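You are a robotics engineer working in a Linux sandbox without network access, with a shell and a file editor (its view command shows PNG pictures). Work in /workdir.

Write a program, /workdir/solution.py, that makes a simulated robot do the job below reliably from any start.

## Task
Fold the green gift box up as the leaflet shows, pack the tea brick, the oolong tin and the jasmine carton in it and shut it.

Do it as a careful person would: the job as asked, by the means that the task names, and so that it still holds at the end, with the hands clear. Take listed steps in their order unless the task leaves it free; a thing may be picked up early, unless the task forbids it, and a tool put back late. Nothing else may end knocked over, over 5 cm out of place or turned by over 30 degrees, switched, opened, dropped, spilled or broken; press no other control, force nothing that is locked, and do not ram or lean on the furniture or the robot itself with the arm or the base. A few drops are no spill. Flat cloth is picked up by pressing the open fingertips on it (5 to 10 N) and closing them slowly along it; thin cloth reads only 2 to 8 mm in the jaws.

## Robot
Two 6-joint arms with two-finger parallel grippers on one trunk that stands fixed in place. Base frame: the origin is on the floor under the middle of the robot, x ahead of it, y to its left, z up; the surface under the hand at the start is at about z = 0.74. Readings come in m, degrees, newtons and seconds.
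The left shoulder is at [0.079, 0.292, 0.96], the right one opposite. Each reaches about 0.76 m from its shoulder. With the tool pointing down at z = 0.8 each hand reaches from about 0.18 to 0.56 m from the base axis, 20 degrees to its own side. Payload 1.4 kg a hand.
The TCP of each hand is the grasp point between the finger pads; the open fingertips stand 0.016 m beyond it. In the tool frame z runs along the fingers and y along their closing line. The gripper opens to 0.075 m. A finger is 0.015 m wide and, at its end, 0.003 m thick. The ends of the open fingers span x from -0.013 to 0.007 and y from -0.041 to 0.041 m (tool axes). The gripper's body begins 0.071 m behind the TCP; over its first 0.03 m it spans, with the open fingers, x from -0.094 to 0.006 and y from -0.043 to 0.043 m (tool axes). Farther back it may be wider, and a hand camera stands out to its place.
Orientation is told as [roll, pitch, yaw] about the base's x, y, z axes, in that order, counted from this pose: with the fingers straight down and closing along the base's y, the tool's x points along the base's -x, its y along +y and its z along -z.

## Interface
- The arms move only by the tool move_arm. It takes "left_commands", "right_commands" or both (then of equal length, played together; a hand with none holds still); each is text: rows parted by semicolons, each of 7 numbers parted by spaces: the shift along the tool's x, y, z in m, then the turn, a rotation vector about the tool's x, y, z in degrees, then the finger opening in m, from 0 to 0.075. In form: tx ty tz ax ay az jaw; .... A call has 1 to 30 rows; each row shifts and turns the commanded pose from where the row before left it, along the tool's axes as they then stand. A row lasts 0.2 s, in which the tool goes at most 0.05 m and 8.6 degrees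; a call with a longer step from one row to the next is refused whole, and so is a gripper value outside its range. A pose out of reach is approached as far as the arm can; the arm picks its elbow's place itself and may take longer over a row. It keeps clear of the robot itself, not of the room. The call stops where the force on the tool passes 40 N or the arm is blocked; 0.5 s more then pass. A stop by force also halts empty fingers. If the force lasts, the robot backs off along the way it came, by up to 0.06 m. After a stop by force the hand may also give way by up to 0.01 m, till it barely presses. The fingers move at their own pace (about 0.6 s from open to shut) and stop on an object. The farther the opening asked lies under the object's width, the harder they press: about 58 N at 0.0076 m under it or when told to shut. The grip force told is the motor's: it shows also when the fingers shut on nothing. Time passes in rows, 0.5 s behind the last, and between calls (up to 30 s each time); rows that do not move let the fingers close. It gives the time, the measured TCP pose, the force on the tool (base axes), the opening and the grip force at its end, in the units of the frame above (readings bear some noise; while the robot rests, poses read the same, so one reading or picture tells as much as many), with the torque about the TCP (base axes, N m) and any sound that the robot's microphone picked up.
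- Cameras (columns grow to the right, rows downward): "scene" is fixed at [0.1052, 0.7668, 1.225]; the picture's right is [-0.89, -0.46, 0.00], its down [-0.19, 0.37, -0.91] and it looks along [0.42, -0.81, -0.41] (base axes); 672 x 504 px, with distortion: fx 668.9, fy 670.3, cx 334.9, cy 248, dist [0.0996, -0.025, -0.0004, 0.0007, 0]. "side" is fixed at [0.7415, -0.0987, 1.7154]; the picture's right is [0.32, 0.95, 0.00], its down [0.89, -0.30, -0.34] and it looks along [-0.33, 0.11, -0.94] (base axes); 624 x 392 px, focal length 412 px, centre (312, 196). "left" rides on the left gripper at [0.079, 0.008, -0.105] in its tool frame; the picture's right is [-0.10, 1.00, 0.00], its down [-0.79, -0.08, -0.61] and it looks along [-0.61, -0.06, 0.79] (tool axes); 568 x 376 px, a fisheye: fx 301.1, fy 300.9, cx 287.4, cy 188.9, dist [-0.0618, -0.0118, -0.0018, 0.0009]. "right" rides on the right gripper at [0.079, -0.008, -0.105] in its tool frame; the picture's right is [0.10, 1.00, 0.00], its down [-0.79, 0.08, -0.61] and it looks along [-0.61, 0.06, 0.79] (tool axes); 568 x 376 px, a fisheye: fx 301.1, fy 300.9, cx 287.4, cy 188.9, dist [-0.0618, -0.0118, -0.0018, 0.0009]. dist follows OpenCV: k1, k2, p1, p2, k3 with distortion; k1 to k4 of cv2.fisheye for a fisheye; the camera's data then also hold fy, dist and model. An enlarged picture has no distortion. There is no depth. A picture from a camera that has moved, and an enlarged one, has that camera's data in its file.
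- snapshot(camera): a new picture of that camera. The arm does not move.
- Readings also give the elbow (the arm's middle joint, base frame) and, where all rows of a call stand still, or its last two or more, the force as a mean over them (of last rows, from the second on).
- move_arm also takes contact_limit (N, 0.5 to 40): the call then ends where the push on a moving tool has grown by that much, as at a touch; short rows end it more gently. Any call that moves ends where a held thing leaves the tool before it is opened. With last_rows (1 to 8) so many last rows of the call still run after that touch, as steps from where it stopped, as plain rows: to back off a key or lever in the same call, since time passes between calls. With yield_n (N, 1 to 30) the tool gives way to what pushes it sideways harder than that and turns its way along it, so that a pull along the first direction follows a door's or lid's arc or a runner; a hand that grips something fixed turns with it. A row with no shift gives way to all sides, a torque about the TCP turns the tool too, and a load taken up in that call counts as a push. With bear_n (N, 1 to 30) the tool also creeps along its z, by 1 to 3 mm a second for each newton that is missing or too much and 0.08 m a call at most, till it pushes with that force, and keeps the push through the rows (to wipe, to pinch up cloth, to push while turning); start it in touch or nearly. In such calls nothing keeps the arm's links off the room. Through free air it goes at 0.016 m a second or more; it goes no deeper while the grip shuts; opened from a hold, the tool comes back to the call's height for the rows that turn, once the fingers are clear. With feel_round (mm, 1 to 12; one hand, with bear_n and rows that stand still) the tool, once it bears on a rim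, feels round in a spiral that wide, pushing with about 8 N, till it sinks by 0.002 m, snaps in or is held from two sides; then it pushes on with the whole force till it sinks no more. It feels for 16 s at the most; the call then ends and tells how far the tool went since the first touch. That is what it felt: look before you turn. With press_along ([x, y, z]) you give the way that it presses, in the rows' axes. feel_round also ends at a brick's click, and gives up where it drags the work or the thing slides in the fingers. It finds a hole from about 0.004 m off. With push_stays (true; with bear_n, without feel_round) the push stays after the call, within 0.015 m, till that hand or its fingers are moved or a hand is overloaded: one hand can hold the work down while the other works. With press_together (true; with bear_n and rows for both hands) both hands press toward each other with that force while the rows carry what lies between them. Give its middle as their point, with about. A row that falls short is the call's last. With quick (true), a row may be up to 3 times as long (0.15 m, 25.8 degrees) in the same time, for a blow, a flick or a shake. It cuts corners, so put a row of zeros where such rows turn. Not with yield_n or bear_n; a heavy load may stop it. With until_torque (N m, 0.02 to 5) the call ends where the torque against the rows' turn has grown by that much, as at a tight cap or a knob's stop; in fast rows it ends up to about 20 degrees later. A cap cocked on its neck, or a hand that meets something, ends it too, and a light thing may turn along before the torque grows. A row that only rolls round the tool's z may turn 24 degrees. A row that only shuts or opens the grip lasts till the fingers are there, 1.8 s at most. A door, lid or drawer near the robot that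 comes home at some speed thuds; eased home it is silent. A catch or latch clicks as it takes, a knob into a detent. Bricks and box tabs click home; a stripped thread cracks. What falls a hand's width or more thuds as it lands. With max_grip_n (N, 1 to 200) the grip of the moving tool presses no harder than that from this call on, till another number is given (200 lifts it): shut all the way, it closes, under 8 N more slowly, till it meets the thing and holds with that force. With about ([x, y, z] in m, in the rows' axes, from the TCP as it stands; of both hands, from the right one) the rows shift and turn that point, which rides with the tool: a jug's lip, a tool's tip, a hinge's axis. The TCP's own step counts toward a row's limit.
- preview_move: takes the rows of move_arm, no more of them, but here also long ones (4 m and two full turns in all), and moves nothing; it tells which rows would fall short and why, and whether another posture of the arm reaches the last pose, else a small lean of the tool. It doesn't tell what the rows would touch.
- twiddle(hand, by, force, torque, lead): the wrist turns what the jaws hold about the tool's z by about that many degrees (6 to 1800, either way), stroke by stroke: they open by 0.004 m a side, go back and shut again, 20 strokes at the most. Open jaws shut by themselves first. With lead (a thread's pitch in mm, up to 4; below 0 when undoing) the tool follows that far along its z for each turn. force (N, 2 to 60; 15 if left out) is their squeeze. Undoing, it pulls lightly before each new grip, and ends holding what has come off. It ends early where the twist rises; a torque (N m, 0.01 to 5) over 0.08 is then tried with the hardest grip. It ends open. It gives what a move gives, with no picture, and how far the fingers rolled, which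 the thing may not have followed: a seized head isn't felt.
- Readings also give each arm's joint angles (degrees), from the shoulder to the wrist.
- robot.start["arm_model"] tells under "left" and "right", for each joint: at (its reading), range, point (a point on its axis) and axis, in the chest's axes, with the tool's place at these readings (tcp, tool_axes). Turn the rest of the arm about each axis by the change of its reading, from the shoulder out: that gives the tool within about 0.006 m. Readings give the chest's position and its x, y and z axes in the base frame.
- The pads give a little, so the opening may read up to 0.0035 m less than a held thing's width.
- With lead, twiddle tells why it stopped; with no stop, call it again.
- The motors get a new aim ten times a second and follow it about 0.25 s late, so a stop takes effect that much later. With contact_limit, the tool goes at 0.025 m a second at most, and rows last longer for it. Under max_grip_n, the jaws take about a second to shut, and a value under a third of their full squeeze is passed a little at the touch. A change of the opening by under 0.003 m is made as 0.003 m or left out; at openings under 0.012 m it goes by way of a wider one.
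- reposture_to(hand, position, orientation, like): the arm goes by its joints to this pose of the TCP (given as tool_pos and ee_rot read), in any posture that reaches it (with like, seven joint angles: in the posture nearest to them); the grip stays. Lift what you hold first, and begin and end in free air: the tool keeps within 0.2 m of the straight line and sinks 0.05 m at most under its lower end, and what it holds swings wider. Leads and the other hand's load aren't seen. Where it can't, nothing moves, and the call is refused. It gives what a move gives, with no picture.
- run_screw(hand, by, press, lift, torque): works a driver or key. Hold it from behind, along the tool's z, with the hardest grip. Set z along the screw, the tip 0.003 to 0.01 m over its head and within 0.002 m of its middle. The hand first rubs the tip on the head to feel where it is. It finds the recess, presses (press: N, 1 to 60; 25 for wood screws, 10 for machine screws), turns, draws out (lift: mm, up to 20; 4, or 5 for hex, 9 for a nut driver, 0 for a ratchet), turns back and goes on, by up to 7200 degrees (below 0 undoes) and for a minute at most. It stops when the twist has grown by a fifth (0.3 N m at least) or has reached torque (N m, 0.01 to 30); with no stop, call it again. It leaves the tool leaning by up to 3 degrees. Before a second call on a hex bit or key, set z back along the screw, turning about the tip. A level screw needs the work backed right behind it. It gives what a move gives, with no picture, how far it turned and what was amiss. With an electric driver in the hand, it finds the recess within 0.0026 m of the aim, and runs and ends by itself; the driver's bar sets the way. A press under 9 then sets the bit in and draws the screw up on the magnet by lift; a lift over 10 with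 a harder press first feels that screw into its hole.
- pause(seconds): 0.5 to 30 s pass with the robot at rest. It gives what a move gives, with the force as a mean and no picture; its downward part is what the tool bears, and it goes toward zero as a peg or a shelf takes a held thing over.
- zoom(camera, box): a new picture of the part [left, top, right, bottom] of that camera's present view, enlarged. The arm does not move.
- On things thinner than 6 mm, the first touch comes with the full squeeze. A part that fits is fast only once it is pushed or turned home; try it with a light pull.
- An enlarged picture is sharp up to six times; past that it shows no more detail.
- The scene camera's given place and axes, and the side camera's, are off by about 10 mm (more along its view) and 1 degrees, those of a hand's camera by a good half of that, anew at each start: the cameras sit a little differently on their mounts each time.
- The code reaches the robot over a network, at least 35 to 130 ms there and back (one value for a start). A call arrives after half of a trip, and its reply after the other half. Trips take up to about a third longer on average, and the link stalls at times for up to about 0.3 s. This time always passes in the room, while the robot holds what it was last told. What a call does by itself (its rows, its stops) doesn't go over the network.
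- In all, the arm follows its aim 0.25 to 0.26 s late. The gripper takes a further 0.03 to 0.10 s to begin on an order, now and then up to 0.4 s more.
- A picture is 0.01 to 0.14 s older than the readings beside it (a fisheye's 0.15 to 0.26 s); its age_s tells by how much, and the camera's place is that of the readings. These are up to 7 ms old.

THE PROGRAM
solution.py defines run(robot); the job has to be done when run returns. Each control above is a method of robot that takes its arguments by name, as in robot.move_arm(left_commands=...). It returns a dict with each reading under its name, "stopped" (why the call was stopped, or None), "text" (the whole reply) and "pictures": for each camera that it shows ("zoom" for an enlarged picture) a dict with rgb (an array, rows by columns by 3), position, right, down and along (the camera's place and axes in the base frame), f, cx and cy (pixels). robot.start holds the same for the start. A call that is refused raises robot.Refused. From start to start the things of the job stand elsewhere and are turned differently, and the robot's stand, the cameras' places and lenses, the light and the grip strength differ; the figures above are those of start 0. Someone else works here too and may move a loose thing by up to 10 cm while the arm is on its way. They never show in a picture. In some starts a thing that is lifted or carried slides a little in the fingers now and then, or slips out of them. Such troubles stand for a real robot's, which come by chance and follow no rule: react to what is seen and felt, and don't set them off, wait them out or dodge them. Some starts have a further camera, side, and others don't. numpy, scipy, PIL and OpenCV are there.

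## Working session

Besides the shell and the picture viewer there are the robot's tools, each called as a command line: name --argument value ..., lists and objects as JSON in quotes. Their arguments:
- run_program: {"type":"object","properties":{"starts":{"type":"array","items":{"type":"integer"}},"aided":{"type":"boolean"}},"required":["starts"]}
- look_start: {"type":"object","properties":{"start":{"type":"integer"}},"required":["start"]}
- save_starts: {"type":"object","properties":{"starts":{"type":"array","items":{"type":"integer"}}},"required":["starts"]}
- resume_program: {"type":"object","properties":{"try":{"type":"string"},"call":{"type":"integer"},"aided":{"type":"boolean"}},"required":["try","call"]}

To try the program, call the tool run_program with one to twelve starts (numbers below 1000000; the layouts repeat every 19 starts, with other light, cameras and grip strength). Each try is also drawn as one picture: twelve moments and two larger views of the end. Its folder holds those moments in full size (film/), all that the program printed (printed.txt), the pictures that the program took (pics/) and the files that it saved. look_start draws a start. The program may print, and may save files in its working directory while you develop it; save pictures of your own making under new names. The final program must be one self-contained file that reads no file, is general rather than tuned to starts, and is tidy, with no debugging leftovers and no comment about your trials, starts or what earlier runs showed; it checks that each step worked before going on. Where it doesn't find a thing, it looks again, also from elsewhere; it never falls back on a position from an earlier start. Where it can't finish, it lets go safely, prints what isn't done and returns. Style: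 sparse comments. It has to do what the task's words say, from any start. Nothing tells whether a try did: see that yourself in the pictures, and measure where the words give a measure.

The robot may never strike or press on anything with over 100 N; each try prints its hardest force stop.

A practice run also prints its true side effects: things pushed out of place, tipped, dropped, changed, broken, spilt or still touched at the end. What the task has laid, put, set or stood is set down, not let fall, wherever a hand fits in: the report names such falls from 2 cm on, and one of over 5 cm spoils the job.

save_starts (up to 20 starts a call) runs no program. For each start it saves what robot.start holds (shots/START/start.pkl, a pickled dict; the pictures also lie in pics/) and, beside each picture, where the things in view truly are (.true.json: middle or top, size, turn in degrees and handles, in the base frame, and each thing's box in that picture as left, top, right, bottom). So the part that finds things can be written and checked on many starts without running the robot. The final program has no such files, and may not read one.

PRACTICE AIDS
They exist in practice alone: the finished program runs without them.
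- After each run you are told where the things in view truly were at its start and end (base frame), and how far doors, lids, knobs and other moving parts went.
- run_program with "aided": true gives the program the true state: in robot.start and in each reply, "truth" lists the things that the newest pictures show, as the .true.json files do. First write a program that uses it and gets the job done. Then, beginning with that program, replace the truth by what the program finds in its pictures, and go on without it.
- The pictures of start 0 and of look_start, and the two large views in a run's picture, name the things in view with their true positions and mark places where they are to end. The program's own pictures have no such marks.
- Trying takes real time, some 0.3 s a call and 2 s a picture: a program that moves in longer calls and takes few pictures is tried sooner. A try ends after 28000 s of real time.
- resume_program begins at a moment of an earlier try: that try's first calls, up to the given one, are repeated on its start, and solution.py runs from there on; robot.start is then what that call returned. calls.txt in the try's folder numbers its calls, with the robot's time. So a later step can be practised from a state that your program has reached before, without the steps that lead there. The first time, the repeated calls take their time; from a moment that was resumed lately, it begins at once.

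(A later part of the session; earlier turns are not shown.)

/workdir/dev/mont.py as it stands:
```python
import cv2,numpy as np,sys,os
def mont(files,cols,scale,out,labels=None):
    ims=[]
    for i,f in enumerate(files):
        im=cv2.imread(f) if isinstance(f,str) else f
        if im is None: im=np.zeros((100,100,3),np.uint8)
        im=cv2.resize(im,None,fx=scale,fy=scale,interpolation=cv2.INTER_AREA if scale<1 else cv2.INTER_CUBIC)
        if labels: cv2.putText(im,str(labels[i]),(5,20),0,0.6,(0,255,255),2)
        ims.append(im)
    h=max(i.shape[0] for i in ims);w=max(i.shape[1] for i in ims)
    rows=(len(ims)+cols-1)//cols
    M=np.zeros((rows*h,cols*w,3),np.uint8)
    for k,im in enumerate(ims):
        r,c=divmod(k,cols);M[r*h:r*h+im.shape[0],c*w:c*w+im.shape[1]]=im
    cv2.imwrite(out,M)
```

View /workdir/view/scenes.png

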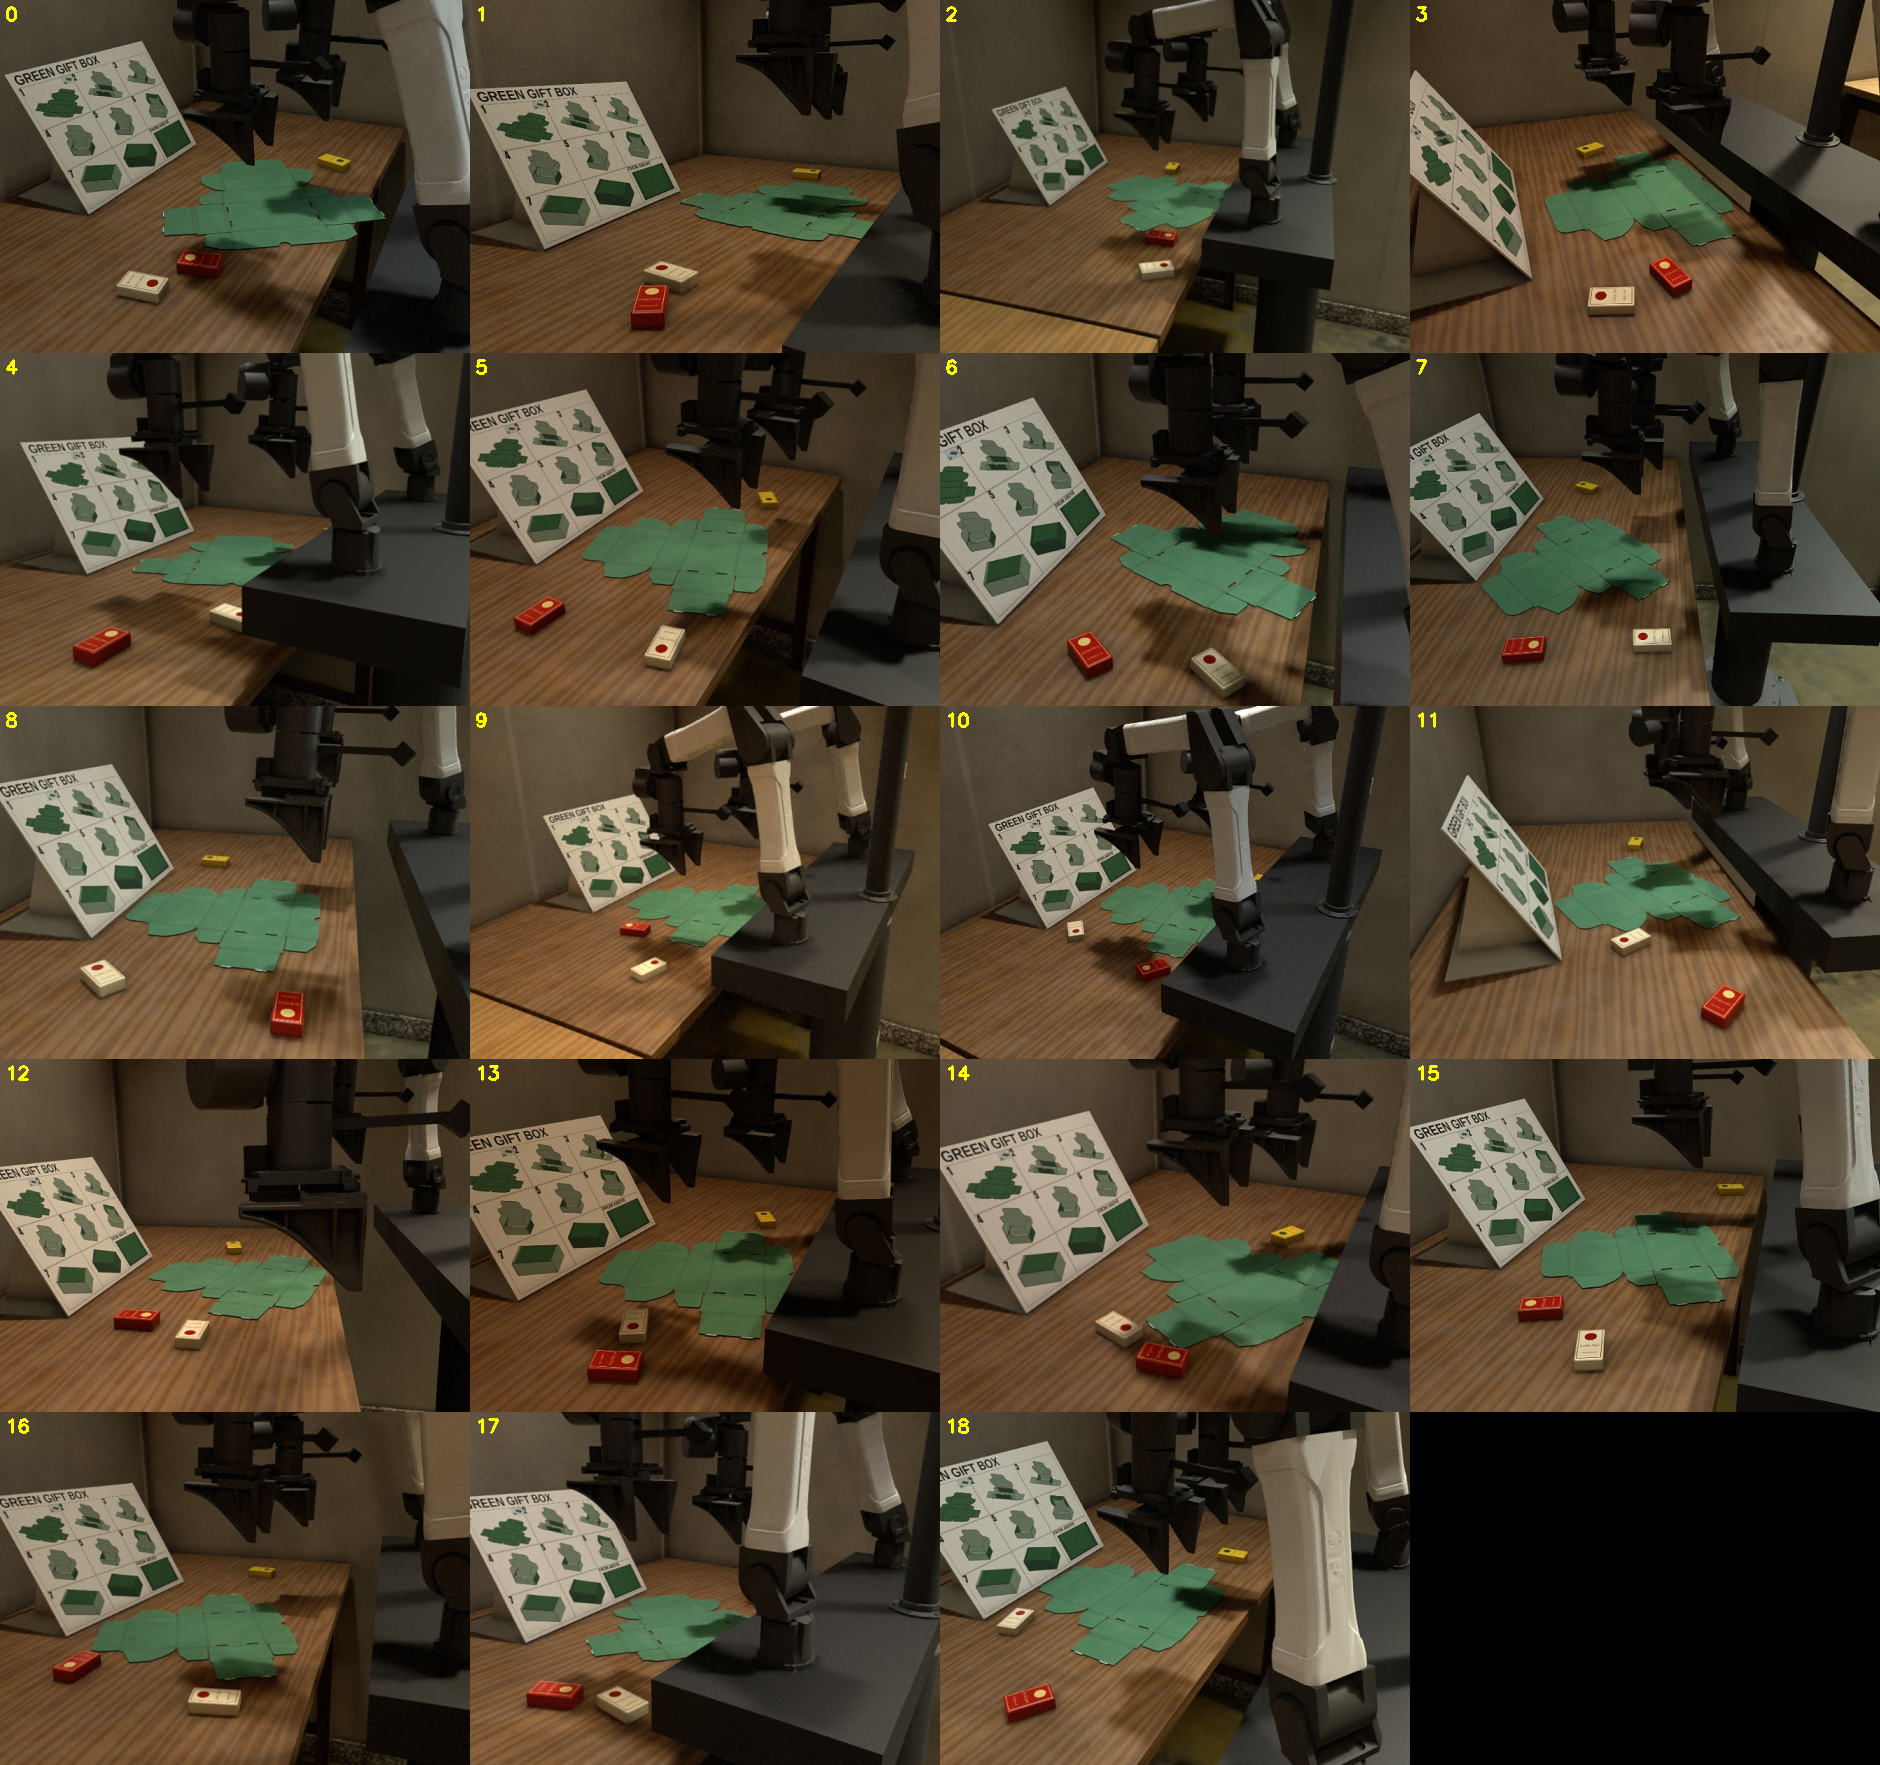

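View /workdir/view/sides.png

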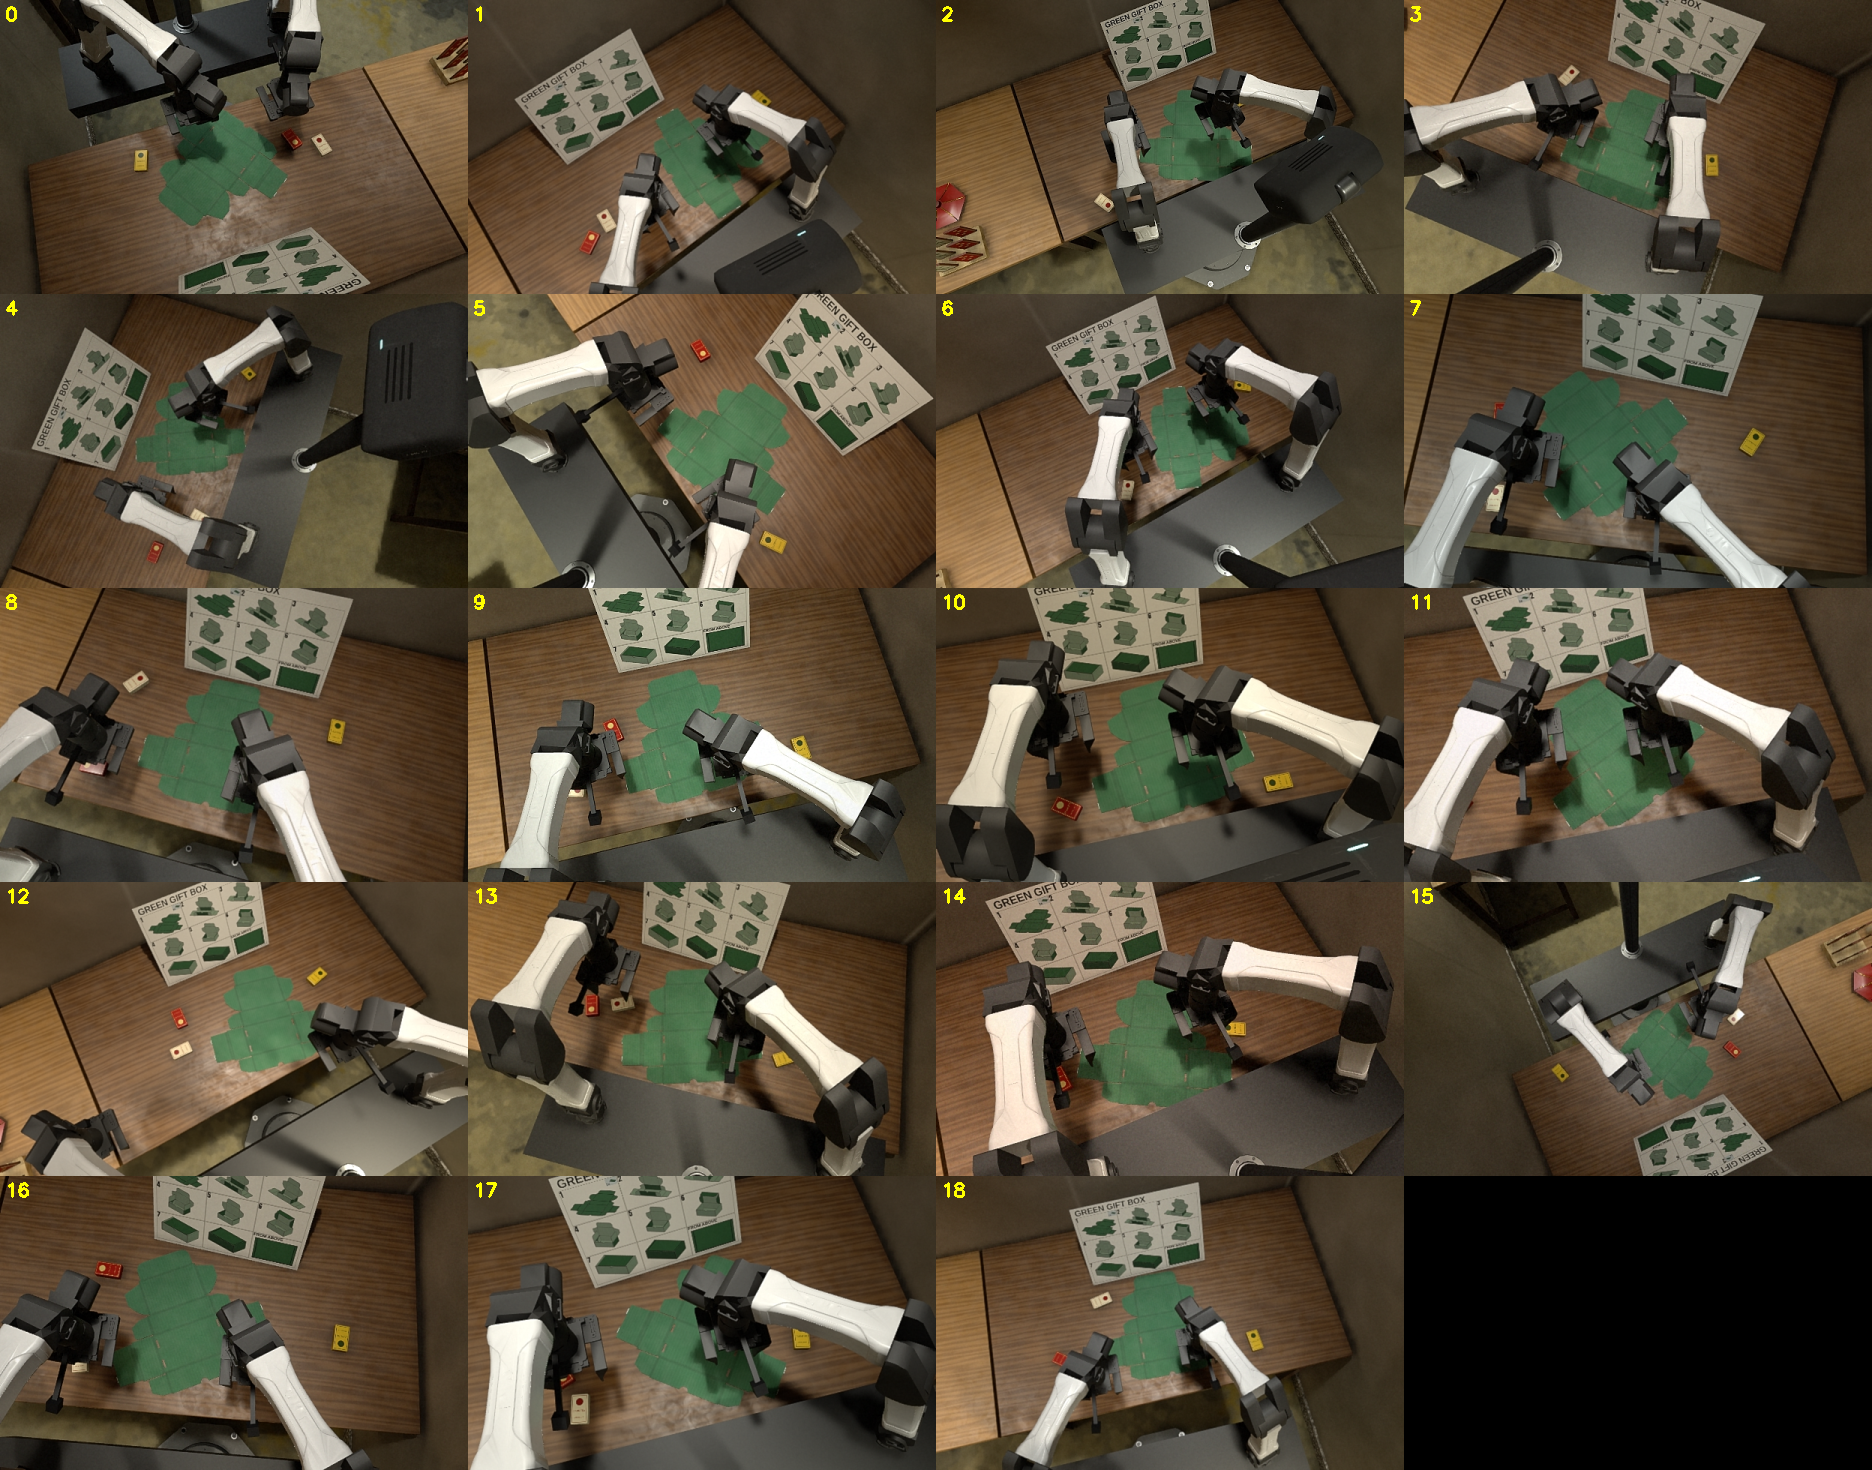

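```bash
cd /workdir/dev; cat > geo.py <<'E'
import json,numpy as np,collections
acc=collections.defaultdict(list)
for i in range(19):
    T={}
    for c in ['scene','side','left','right']:
        for t in json.load(open(f'../shots/{i}/pics/000_{c}.true.json'))['things']: T[t['name']]=t
    b=T['green gift box']
    # refine yaw from far panel
    a=np.radians(b['yaw']);c=np.array(b['centre'])
    R=np.array([[np.cos(a),-np.sin(a),0],[np.sin(a),np.cos(a),0],[0,0,1]])
    for n,t in T.items():
        if n.startswith('green') and 'pivot' in t:
            acc[n].append(np.r_[R.T@(np.array(t['centre'])-c),R.T@(np.array(t['pivot'])-c),R.T@np.array(t['axis']),R.T@(np.array(t.get('handles',[t['centre']])[0])-c),t['now'],t['shut_open']])
        elif n.endswith('inside'):
            acc[n].append(np.r_[R.T@(np.array(t['top'])-c),t['size']])
        elif not n.startswith('green'):
            acc[n].append(np.r_[R.T@(np.array(t['centre'])-c)])
np.set_printoptions(suppress=True,precision=4,linewidth=200)
for n,v in sorted(acc.items()):
    print(n,len(v));print('   ',np.mean(v,0))
E
python3 geo.py
cat > ../solution.py <<'E'
import numpy as np
from PIL import Image
def run(robot):
    print([a for a in dir(robot) if not a.startswith('_')])
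    r=robot.zoom(camera='scene',box=[0,50,290,310])
    print(r['text'])
    for b in ([20,90,160,190],[100,70,240,170],[60,140,200,240],[150,110,290,210],[90,190,230,290],[160,150,300,250],[220,270,400,370],[400,260,580,360],[270,210,460,310]):
        r=robot.zoom(camera='scene',box=b)
    print({k:v for k,v in r['pictures']['zoom'].items() if k!='rgb'},r['pictures']['zoom']['rgb'].shape)
    print(robot.start.get('truth'))
    r=robot.move_arm(left_commands='0 0 0.01 0 0 0 0.0; 0 0 0 0 0 0 0.0; 0 0 0 0 0 0 0.0; 0 0 0 0 0 0 0.0')
    print(r.keys(), r['pictures'].keys())
    print(r['text'])
    print(r.get('truth'))
E
```

```text
green gift box back wall 13
    [ 0.0001  0.0832  0.      0.      0.0542  0.      1.0001 -0.0023  0.      0.0001  0.0832  0.      0.     90.      0.    ]
green gift box front wall 17
    [-0.0003 -0.0827  0.      0.     -0.0539  0.     -1.0005  0.0029  0.     -0.0003 -0.0827  0.      0.     90.      0.    ]
green gift box inside 19
    [-0.0001  0.004   0.002   0.142   0.081 ]
green gift box left back ear 12
    [-0.1135  0.0819  0.     -0.0898  0.084   0.      0.0026  1.0002  0.     -0.1317  0.0781  0.      0.     90.      0.    ]
green gift box left front ear 16
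    [-0.114  -0.0813  0.     -0.0903 -0.0835  0.      0.0029  1.0004  0.     -0.1322 -0.0775  0.      0.     90.      0.    ]
green gift box left inner wall 12
    [-0.1868  0.0008  0.     -0.1581  0.0004  0.      0.0042  1.      0.     -0.2074  0.0008  0.      0.     90.      0.    ]
green gift box left lid wing 4
    [-0.1022  0.1656  0.     -0.081   0.1631  0.      0.0067  0.9991  0.     -0.1219  0.1768  0.      0.     90.      0.    ]
green gift box left outer wall 16
    [-0.1227  0.0003  0.     -0.0933  0.0002  0.      0.0043  1.0002  0.     -0.1227  0.0003  0.      0.     90.      0.    ]
green gift box left wall top 13
    [-0.1548  0.0005  0.     -0.1514  0.0005  0.      0.0046  1.0005  0.     -0.1548  0.0005  0.      0.     90.      0.    ]
green gift box lid 5
    [-0.      0.1645  0.     -0.0002  0.1121  0.      1.0002  0.0006  0.     -0.      0.1645  0.      0.     90.      0.    ]
green gift box right back ear 15
    [ 0.1137  0.0816  0.      0.0899  0.0836  0.     -0.0029 -1.0006  0.      0.1319  0.0776  0.      0.     90.      0.    ]
green gift box right front ear 18
    [ 0.1135 -0.0818  0.      0.0897 -0.0839  0.     -0.0029 -1.0003  0.      0.1317 -0.078   0.      0.     90.      0.    ]
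green gift box right inner wall 18
    [ 0.1864 -0.0003  0.      0.158  -0.0002  0.     -0.0027 -1.0006  0.      0.2072 -0.0002  0.      0.     90.      0.    ]
green gift box right lid wing 7
    [ 0.1034  0.165   0.      0.0822  0.1625  0.     -0.0013 -1.0012  0.      0.1234  0.1757  0.      0.     90.      0.    ]
green gift box right outer wall 19
    [ 0.1224 -0.0002  0.      0.0932 -0.0001  0.     -0.0029 -1.0004  0.      0.1224 -0.0002  0.      0.     90.      0.    ]
green gift box right wall top 19
    [ 0.1548 -0.0003  0.      0.1513 -0.0003  0.     -0.0029 -1.0004  0.      0.1548 -0.0003  0.      0.     90.      0.    ]
green gift box tuck flap 3
    [-0.0004  0.2417  0.     -0.0005  0.2164  0.      1.0012  0.0045  0.     -0.0004  0.2599  0.      0.     90.      0.    ]
jasmine carton 19
    [0.2286 0.0495 0.01  ]
oolong tin 19
    [-0.2247  0.0037  0.01  ]
red lantern pane 1
    [-0.8951 -0.2541  0.067 ]
tea brick 19
    [-0.2178  0.0093  0.009 ]
```

run_program --starts '[0]' --aided true

```text
start 0: the program ran to its end; ended at 2 s after 11 calls; force stops 0; side effects: none; picture: runs/002_start0/film.png
truly, at the start (base frame, m): green gift box middle [0.4, 0.003, 0.741], turned -146.0 degrees; tea brick middle [0.49, 0.307, 0.75], turned 99.0 degrees; green gift box inside top [0.403, 0.0, 0.743], turned -146.0 degrees; oolong tin middle [0.44, 0.221, 0.751], turned -76.0 degrees; jasmine carton middle [0.355, -0.276, 0.751], turned 75.0 degrees; green gift box right outer wall middle [0.299, -0.065, 0.741], turned to -0.0 degrees (shut 90.0, open 0.0); green gift box right back ear middle [0.352, -0.128, 0.741], turned to 0.0 degrees (shut 90.0, open 0.0); green gift box right wall top middle [0.272, -0.083, 0.741], turned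 to -0.0 degrees (shut 90.0, open 0.0); green gift box right inner wall middle [0.246, -0.101, 0.741], turned to -0.0 degrees (shut 90.0, open 0.0); green gift box front wall middle [0.354, 0.072, 0.741], turned to 0.0 degrees (shut 90.0, open 0.0); green gift box left front ear middle [0.449, 0.135, 0.741], turned to -0.0 degrees (shut 90.0, open 0.0); green gift box right front ear middle [0.26, 0.007, 0.741], turned to -0.0 degrees (shut 90.0, open 0.0); green gift box back wall middle [0.447, -0.065, 0.741], turned to -0.0 degrees (shut 90.0, open 0.0); green gift box right lid wing middle [0.408, -0.191, 0.741], turned to 0.0 degrees (shut 90.0, open 0.0); green gift box left outer wall middle [0.502, 0.072, 0.741], turned to -0.0 degrees (shut 90.0, open 0.0); green gift box lid middle [0.493, -0.133, 0.741], turned to -0.0 degrees (shut 90.0, open 0.0)
truly, at the end (base frame, m): green gift box middle [0.4, 0.003, 0.741], turned -146.0 degrees; tea brick middle [0.49, 0.307, 0.75], turned 99.0 degrees; green gift box inside top [0.403, 0.0, 0.743], turned -146.0 degrees; oolong tin middle [0.44, 0.221, 0.751], turned -76.0 degrees; jasmine carton middle [0.355, -0.276, 0.751], turned 75.0 degrees; green gift box right outer wall middle [0.299, -0.065, 0.741], turned to -0.0 degrees (shut 90.0, open 0.0); green gift box right back ear middle [0.352, -0.128, 0.741], turned to 0.0 degrees (shut 90.0, open 0.0); green gift box right wall top middle [0.272, -0.083, 0.741], turned to -0.0 degrees (shut 90.0, open 0.0); green gift box front wall middle [0.354, 0.072, 0.741], turned to 0.0 degrees (shut 90.0, open 0.0); green gift box left front ear middle [0.449, 0.135, 0.741], turned to -0.0 degrees (shut 90.0, open 0.0); green gift box right inner wall middle [0.246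, -0.101, 0.741], turned to -0.0 degrees (shut 90.0, open 0.0); green gift box right front ear middle [0.26, 0.007, 0.741], turned to -0.0 degrees (shut 90.0, open 0.0); green gift box back wall middle [0.447, -0.065, 0.741], turned to -0.0 degrees (shut 90.0, open 0.0); green gift box right lid wing middle [0.408, -0.191, 0.741], turned to 0.0 degrees (shut 90.0, open 0.0); green gift box left outer wall middle [0.502, 0.072, 0.741], turned to -0.0 degrees (shut 90.0, open 0.0); green gift box lid middle [0.493, -0.133, 0.741], turned to -0.0 degrees (shut 90.0, open 0.0)
truly, parts that move: green gift box right outer wall turns from 90 (shut) to 0 (open) degrees: -0 at the start, -0 to -0 on the way, -0 at the end; green gift box right back ear turns from 90 (shut) to 0 (open) degrees: 0 at the start, 0 to 0 on the way, 0 at the end; green gift box right wall top turns from 90 (shut) to 0 (open) degrees: -0 at the start, -0 to -0 on the way, -0 at the end; green gift box right inner wall turns from 90 (shut) to 0 (open) degrees: -0 at the start, -0 to -0 on the way, -0 at the end; green gift box front wall turns from 90 (shut) to 0 (open) degrees: 0 at the start, 0 to 0 on the way, 0 at the end; green gift box left front ear turns from 90 (shut) to 0 (open) degrees: -0 at the start, -0 to -0 on the way, -0 at the end; green gift box right front ear turns from 90 (shut) to 0 (open) degrees: -0 at the start, -0 to -0 on the way, -0 at the end; green gift box back wall turns from 90 (shut) to 0 (open) degrees: -0 at the start, -0 to -0 on the way, -0 at the end
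aw': -76.0, 'tilt': 0, 'foot_top_z': [0.74, 0.762]}, {'name': 'jasmine carton', 'centre': [0.355, -0.276, 0.751], 'size': [0.04, 0.07, 0.022], 'yaw': 75.0, 'tilt': 0, 'foot_top_z': [0.74, 0.762]}, {'name': 'green gift box right outer wall', 'centre': [0.299, -0.065, 0.741], 'moves': 'turns', 'axis': [-0.56, 0.83, 0.0], 'pivot': [0.323, -0.049, 0.741], 'now': -0.0, 'shut_open': [90.0, 0.0]}, {'name': 'green gift box right back ear', 'centre': [0.352, -0.128, 0.741], 'handles': [[0.335, -0.135, 0.741]], 'moves': 'turns', 'axis': [-0.56, 0.83, 0.0], 'pivot': [0.373, -0.116, 0.741], 'now': 0.0, 'shut_open': [90.0, 0.0]}, {'name': 'green gift box right wall top', 'centre': [0.272, -0.083, 0.741], 'moves': 'turns', 'axis': [-0.56, 0.83, 0.0], 'pivot': [0.275, -0.081, 0.741], 'now': -0.0, 'shut_open': [90.0, 0.0]}, {'name': 'green gift box front wall', 'centre': [0.354, 0.072, 0.741], 'moves': 'turns', 'axis': [0.83, 0.56, 0.0], 'pivot': [0.37, 0.048, 0.741], 'now': 0.0, 'shut_open': [90.0, 0.0]}, {'name': 'green gift box left front ear', 'centre': [0.449, 0.135, 0.741], 'handles': [[0.466, 0.142, 0.741]], 'moves': 'turns', 'axis': [0.56, -0.83, 0.0], 'pivot': [0.428, 0.123, 0.741], 'now': -0.0, 'shut_open': [90.0, 0.0]}, {'name': 'green gift box right inner wall', 'centre': [0.246, -0.101, 0.741], 'handles': [[0.229, -0.113, 0.741]], 'moves': 'turns', 'axis': [-0.56, 0.83, 0.0], 'pivot': [0.269, -0.085, 0.741], 'now': -0.0, 'shut_open': [90.0, 0.0]}, {'name': 'green gift box right front ear', 'centre': [0.26, 0.007, 0.741], 'handles': [[0.248, -0.006, 0.741]], 'moves': 'turns', 'axis': [-0.56, 0.83, 0.0], 'pivot': [0.279, 0.022, 0.741], 'now': -0.0, 'shut_open': [90.0, 0.0]}, {'name': 'green gift box back wall', 'centre': [0.447, -0.065, 0.741], 'moves': 'turns', 'axis': [-0.83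, -0.56, 0.0], 'pivot': [0.431, -0.041, 0.741], 'now': -0.0, 'shut_open': [90.0, 0.0]}, {'name': 'green gift box right lid wing', 'centre': [0.408, -0.191, 0.741], 'handles': [[0.397, -0.211, 0.741]], 'moves': 'turns', 'axis': [-0.56, 0.83, 0.0], 'pivot': [0.424, -0.177, 0.741], 'now': 0.0, 'shut_open': [90.0, 0.0]}, {'name': 'green gift box left outer wall', 'centre': [0.502, 0.072, 0.741], 'moves': 'turns', 'axis': [0.56, -0.83, 0.0], 'pivot': [0.478, 0.056, 0.741], 'now': -0.0, 'shut_open': [90.0, 0.0]}, {'name': 'green gift box lid', 'centre': [0.493, -0.133, 0.741], 'moves': 'turns', 'axis': [-0.83, -0.56, 0.0], 'pivot': [0.463, -0.089, 0.741], 'now': -0.0, 'shut_open': [90.0, 0.0]}]
```

```bash
cd /workdir; ls -R runs/002_start0 | head -80; cut -c1-1500 runs/002_start0/printed.txt; cat runs/002_start0/calls.txt
```

```text
runs/002_start0:
calls.txt
film
film.png
pics
printed.txt
solution.py

runs/002_start0/film:
00_0s.png
01_0s.png
02_0s.png
03_0s.png
04_0s.png
05_0s.png
06_2s.png
07_2s.png
08_2s.png
09_2s.png
10_2s.png
11_2s.png

runs/002_start0/pics:
000_left.json
000_left.png
000_right.json
000_right.png
000_scene.json
000_scene.png
000_side.json
000_side.png
001_zoom.json
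001_zoom.png
002_zoom.json
002_zoom.png
003_zoom.json
003_zoom.png
004_zoom.json
004_zoom.png
005_zoom.json
005_zoom.png
006_zoom.json
006_zoom.png
007_zoom.json
007_zoom.png
008_zoom.json
008_zoom.png
009_zoom.json
009_zoom.png
010_zoom.json
010_zoom.png
['Refused', 'start']
1.96 times; it has an f, cx and cy of its own
{'position': array([0.1052, 0.7668, 1.225 ]), 'right': array([-0.8874, -0.4611,  0.    ]), 'down': array([-0.1913,  0.3682, -0.9098]), 'along': array([ 0.4195, -0.8074, -0.4149]), 'f': 2373.0, 'cx': 229.9, 'cy': 210.4, 'age_s': 0.082} (506, 672, 3)
[{'name': 'green gift box', 'centre': [0.4, 0.003, 0.741], 'size': [0.186, 0.108, 0.003], 'yaw': -146.0, 'tilt': 0, 'foot_top_z': [0.74, 0.743]}, {'name': 'tea brick', 'centre': [0.49, 0.307, 0.75], 'size': [0.04, 0.07, 0.02], 'yaw': 99.0, 'tilt': 0, 'foot_top_z': [0.74, 0.76]}, {'name': 'green gift box inside', 'top': [0.403, 0.0, 0.743], 'size': [0.142, 0.081], 'yaw': -146.0}, {'name': 'oolong tin', 'centre': [0.44, 0.221, 0.751], 'size': [0.04, 0.07, 0.022], 'yaw': -76.0, 'tilt': 0, 'foot_top_z': [0.74, 0.762]}, {'name': 'jasmine carton', 'centre': [0.355, -0.276, 0.751], 'size': [0.04, 0.07, 0.022], 'yaw': 75.0, 'tilt': 0, 'foot_top_z': [0.74, 0.762]}, {'name': 'green gift box right outer wall', 'centre': [0.299, -0.065, 0.741], 'moves': 'turns', 'axis': [-0.56, 0.83, 0.0], 'pivot': [0.323, -0.049, 0.741], 'now': -0.0, 'shut_open': [90.0, 0.0]}, {'name': 'green gift box right back ear', 'centre': [0.352, -0.128, 0.741], 'handles': [[0.335, -0.135, 0.741]], 'moves': 'turns', 'axis': [-0.56, 0.83, 0.0], 'pivot': [0.373, -0.116, 0.741], 'now': 0.0, 'shut_open': [90.0, 0.0]}, {'name': 'green gift box right wall top', 'centre': [0.272, -0.083, 0.741], 'moves': 'turns', 'axis': [-0.56, 0.83, 0.0], 'pivot': [0.275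, -0.081, 0.741], 'now': -0.0, 'shut_open': [90.0, 0.0]}, {'name': 'green gift box right inner wall', 'centre': [0.246, -0.101, 0.741], 'handles': [[0.229, -0.113, 0.741]], 'moves': 'turns', 'axis': [-0.56, 0.83, 0.0], 'pivot': [0.269, -0.085, 0.741], 'now': -0.0, 'shut
dict_keys(['stopped', 'text', 'clock', 'left_tool_pos', 'left_ee_rot', 'left_contact_force', 'left_mean force', 'left_wrist_torque', 'left_grip_width', 'left_finger_force', 'left_joint angles', 'left_elbow', 'right_tool_pos', 'right_ee_rot', 'right_contact_force', 'right_mean force', 'right_wrist_torque', 'right_grip_width', 'right_finger_force', 'right_joint angles', 'right_elbow', "left joints allow a turn about the tool's z of", 'chest position', 'chest axes', 'truth', 'pictures']) dict_keys([])
clock: 2.4
left_tool_pos: [0.361, 0.1588, 0.9432]
left_ee_rot: [-0.6, 0.1, 0.1]
left_contact_force: [-1.0, -0.9, -0.3]
left_mean force: [2.18, -1.2, 0.97]
left_wrist_torque: [0.03, -0.02, 0.01]
left_grip_width: 0.0
left_finger_force: 44.6
left_joint angles: [22.0, 22.5, 0.0, 86.0, 71.4, 89.4, 22.0]
left_elbow: [0.172, 0.2551, 1.204]
right_tool_pos: [0.3222, -0.0868, 0.9525]
right_ee_rot: [0.5, 0.0, 0.1]
right_contact_force: [-0.5, -0.5, 0.3]
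right_mean force: [-0.19, -0.24, -0.06]
right_wrist_torque: [-0.04, -0.02, -0.03]
right_grip_width: 0.075
right_finger_force: 0.1
right_joint angles: [34.7, 22.2, 0.0, 84.2, 73.3, 89.6, 34.6]
right_elbow: [0.1581, -0.232, 1.204]
left joints allow a turn about the tool's z of: [140.0, -100.0]
chest position: [0.0001, 0.0001, 0.96]
chest axes: [[1.0, 0.0, 0.0], [0.0, 1.0, 0.0], [0.0, 0.0, 1.0]]
[{'name': 'green gift box', 'centre': [0.4, 0.003, 0.741], 'size': [0.186, 0.108, 0.003], 'yaw': -146.0, 'tilt': 0, 'foot_top_z': [0.74, 0.743]}, {'name': 'tea brick', 'centre': [0.49, 0.307, 0.75], 'size': [0.04, 0.07, 0.02], 'yaw': 99.0, 'tilt': 0, 'foot_top_z': [0.74, 0.76]}, {'name': 'green gift box inside', 'top': [0.403, 0.0, 0.743], 'size': [0.142, 0.081], 'yaw': -146.0}, {'name': 'oolong tin', 'centre': [0.44, 0.221, 0.751], 'size': [0.04, 0.07, 0.022], 'yaw': -76.0, 'tilt': 0, 'foot_top_z': [0.74, 0.762]}, {'name': 'jasmine carton', 'centre': [0.355, -0.276, 0.751], 'size': [0.04, 0.07, 0.022], 'yaw': 75.0, 'tilt': 0, 'foot_top_z': [0.74, 0.762]}, {'name': 'green gift box right outer wall', 'centre': [0.299, -0.065, 0.741], 'moves': 'turns', 'axis': [-0.56, 0.83, 0.0], 'pivot': [0.323, -0.049, 0.741], 'now': -0.0, 'shut_open': [90.0, 0.0]}, {'name': 'green gift box right back ear', 'centre': [0.352, -0.128, 0.741], 'handles': [[0.335, -0.135, 0.741]], 'moves': 'turns', 'axis': [-0.56, 0.83, 0.0], 'pivot': [0.373, -0.116, 0.741], 'now': 0.0, 'shut_open': [90.0, 0.0]}, {'name': 'green gift box right wall top', 'centre': [0.272, -0.083, 0.741], 'moves': 'turns', 'axis': [-0.56, 0.83, 0.0], 'pivot': [0.275, -0.081, 0.741], 'now': -0.0, 'shut_open': [90.0, 0.0]}, {'name': 'green gift box front wall', 'centre': [0.354, 0.072, 0.741], 'moves': 'turns', 'axis': [0.83, 0.56, 0.0], 'pivot':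 [0.37, 0.048, 0.741], 'now': 0.0, 'shut_open': [90.0, 0.0]}, {'name': 'green gift box l
1 0.1 s zoom
2 0.2 s zoom
3 0.3 s zoom
4 0.5 s zoom
5 0.6 s zoom
6 0.7 s zoom
7 0.7 s zoom
8 0.8 s zoom
9 0.9 s zoom
10 1.0 s zoom
11 2.4 s move_arm
```

```bash
cd /workdir/dev; python3 -c "
from mont import *
mont([f'../runs/002_start0/pics/{i:03d}_zoom.png' for i in range(2,11)],3,0.9,'../view/leaf.png')
"
```

```text
(no output)
```

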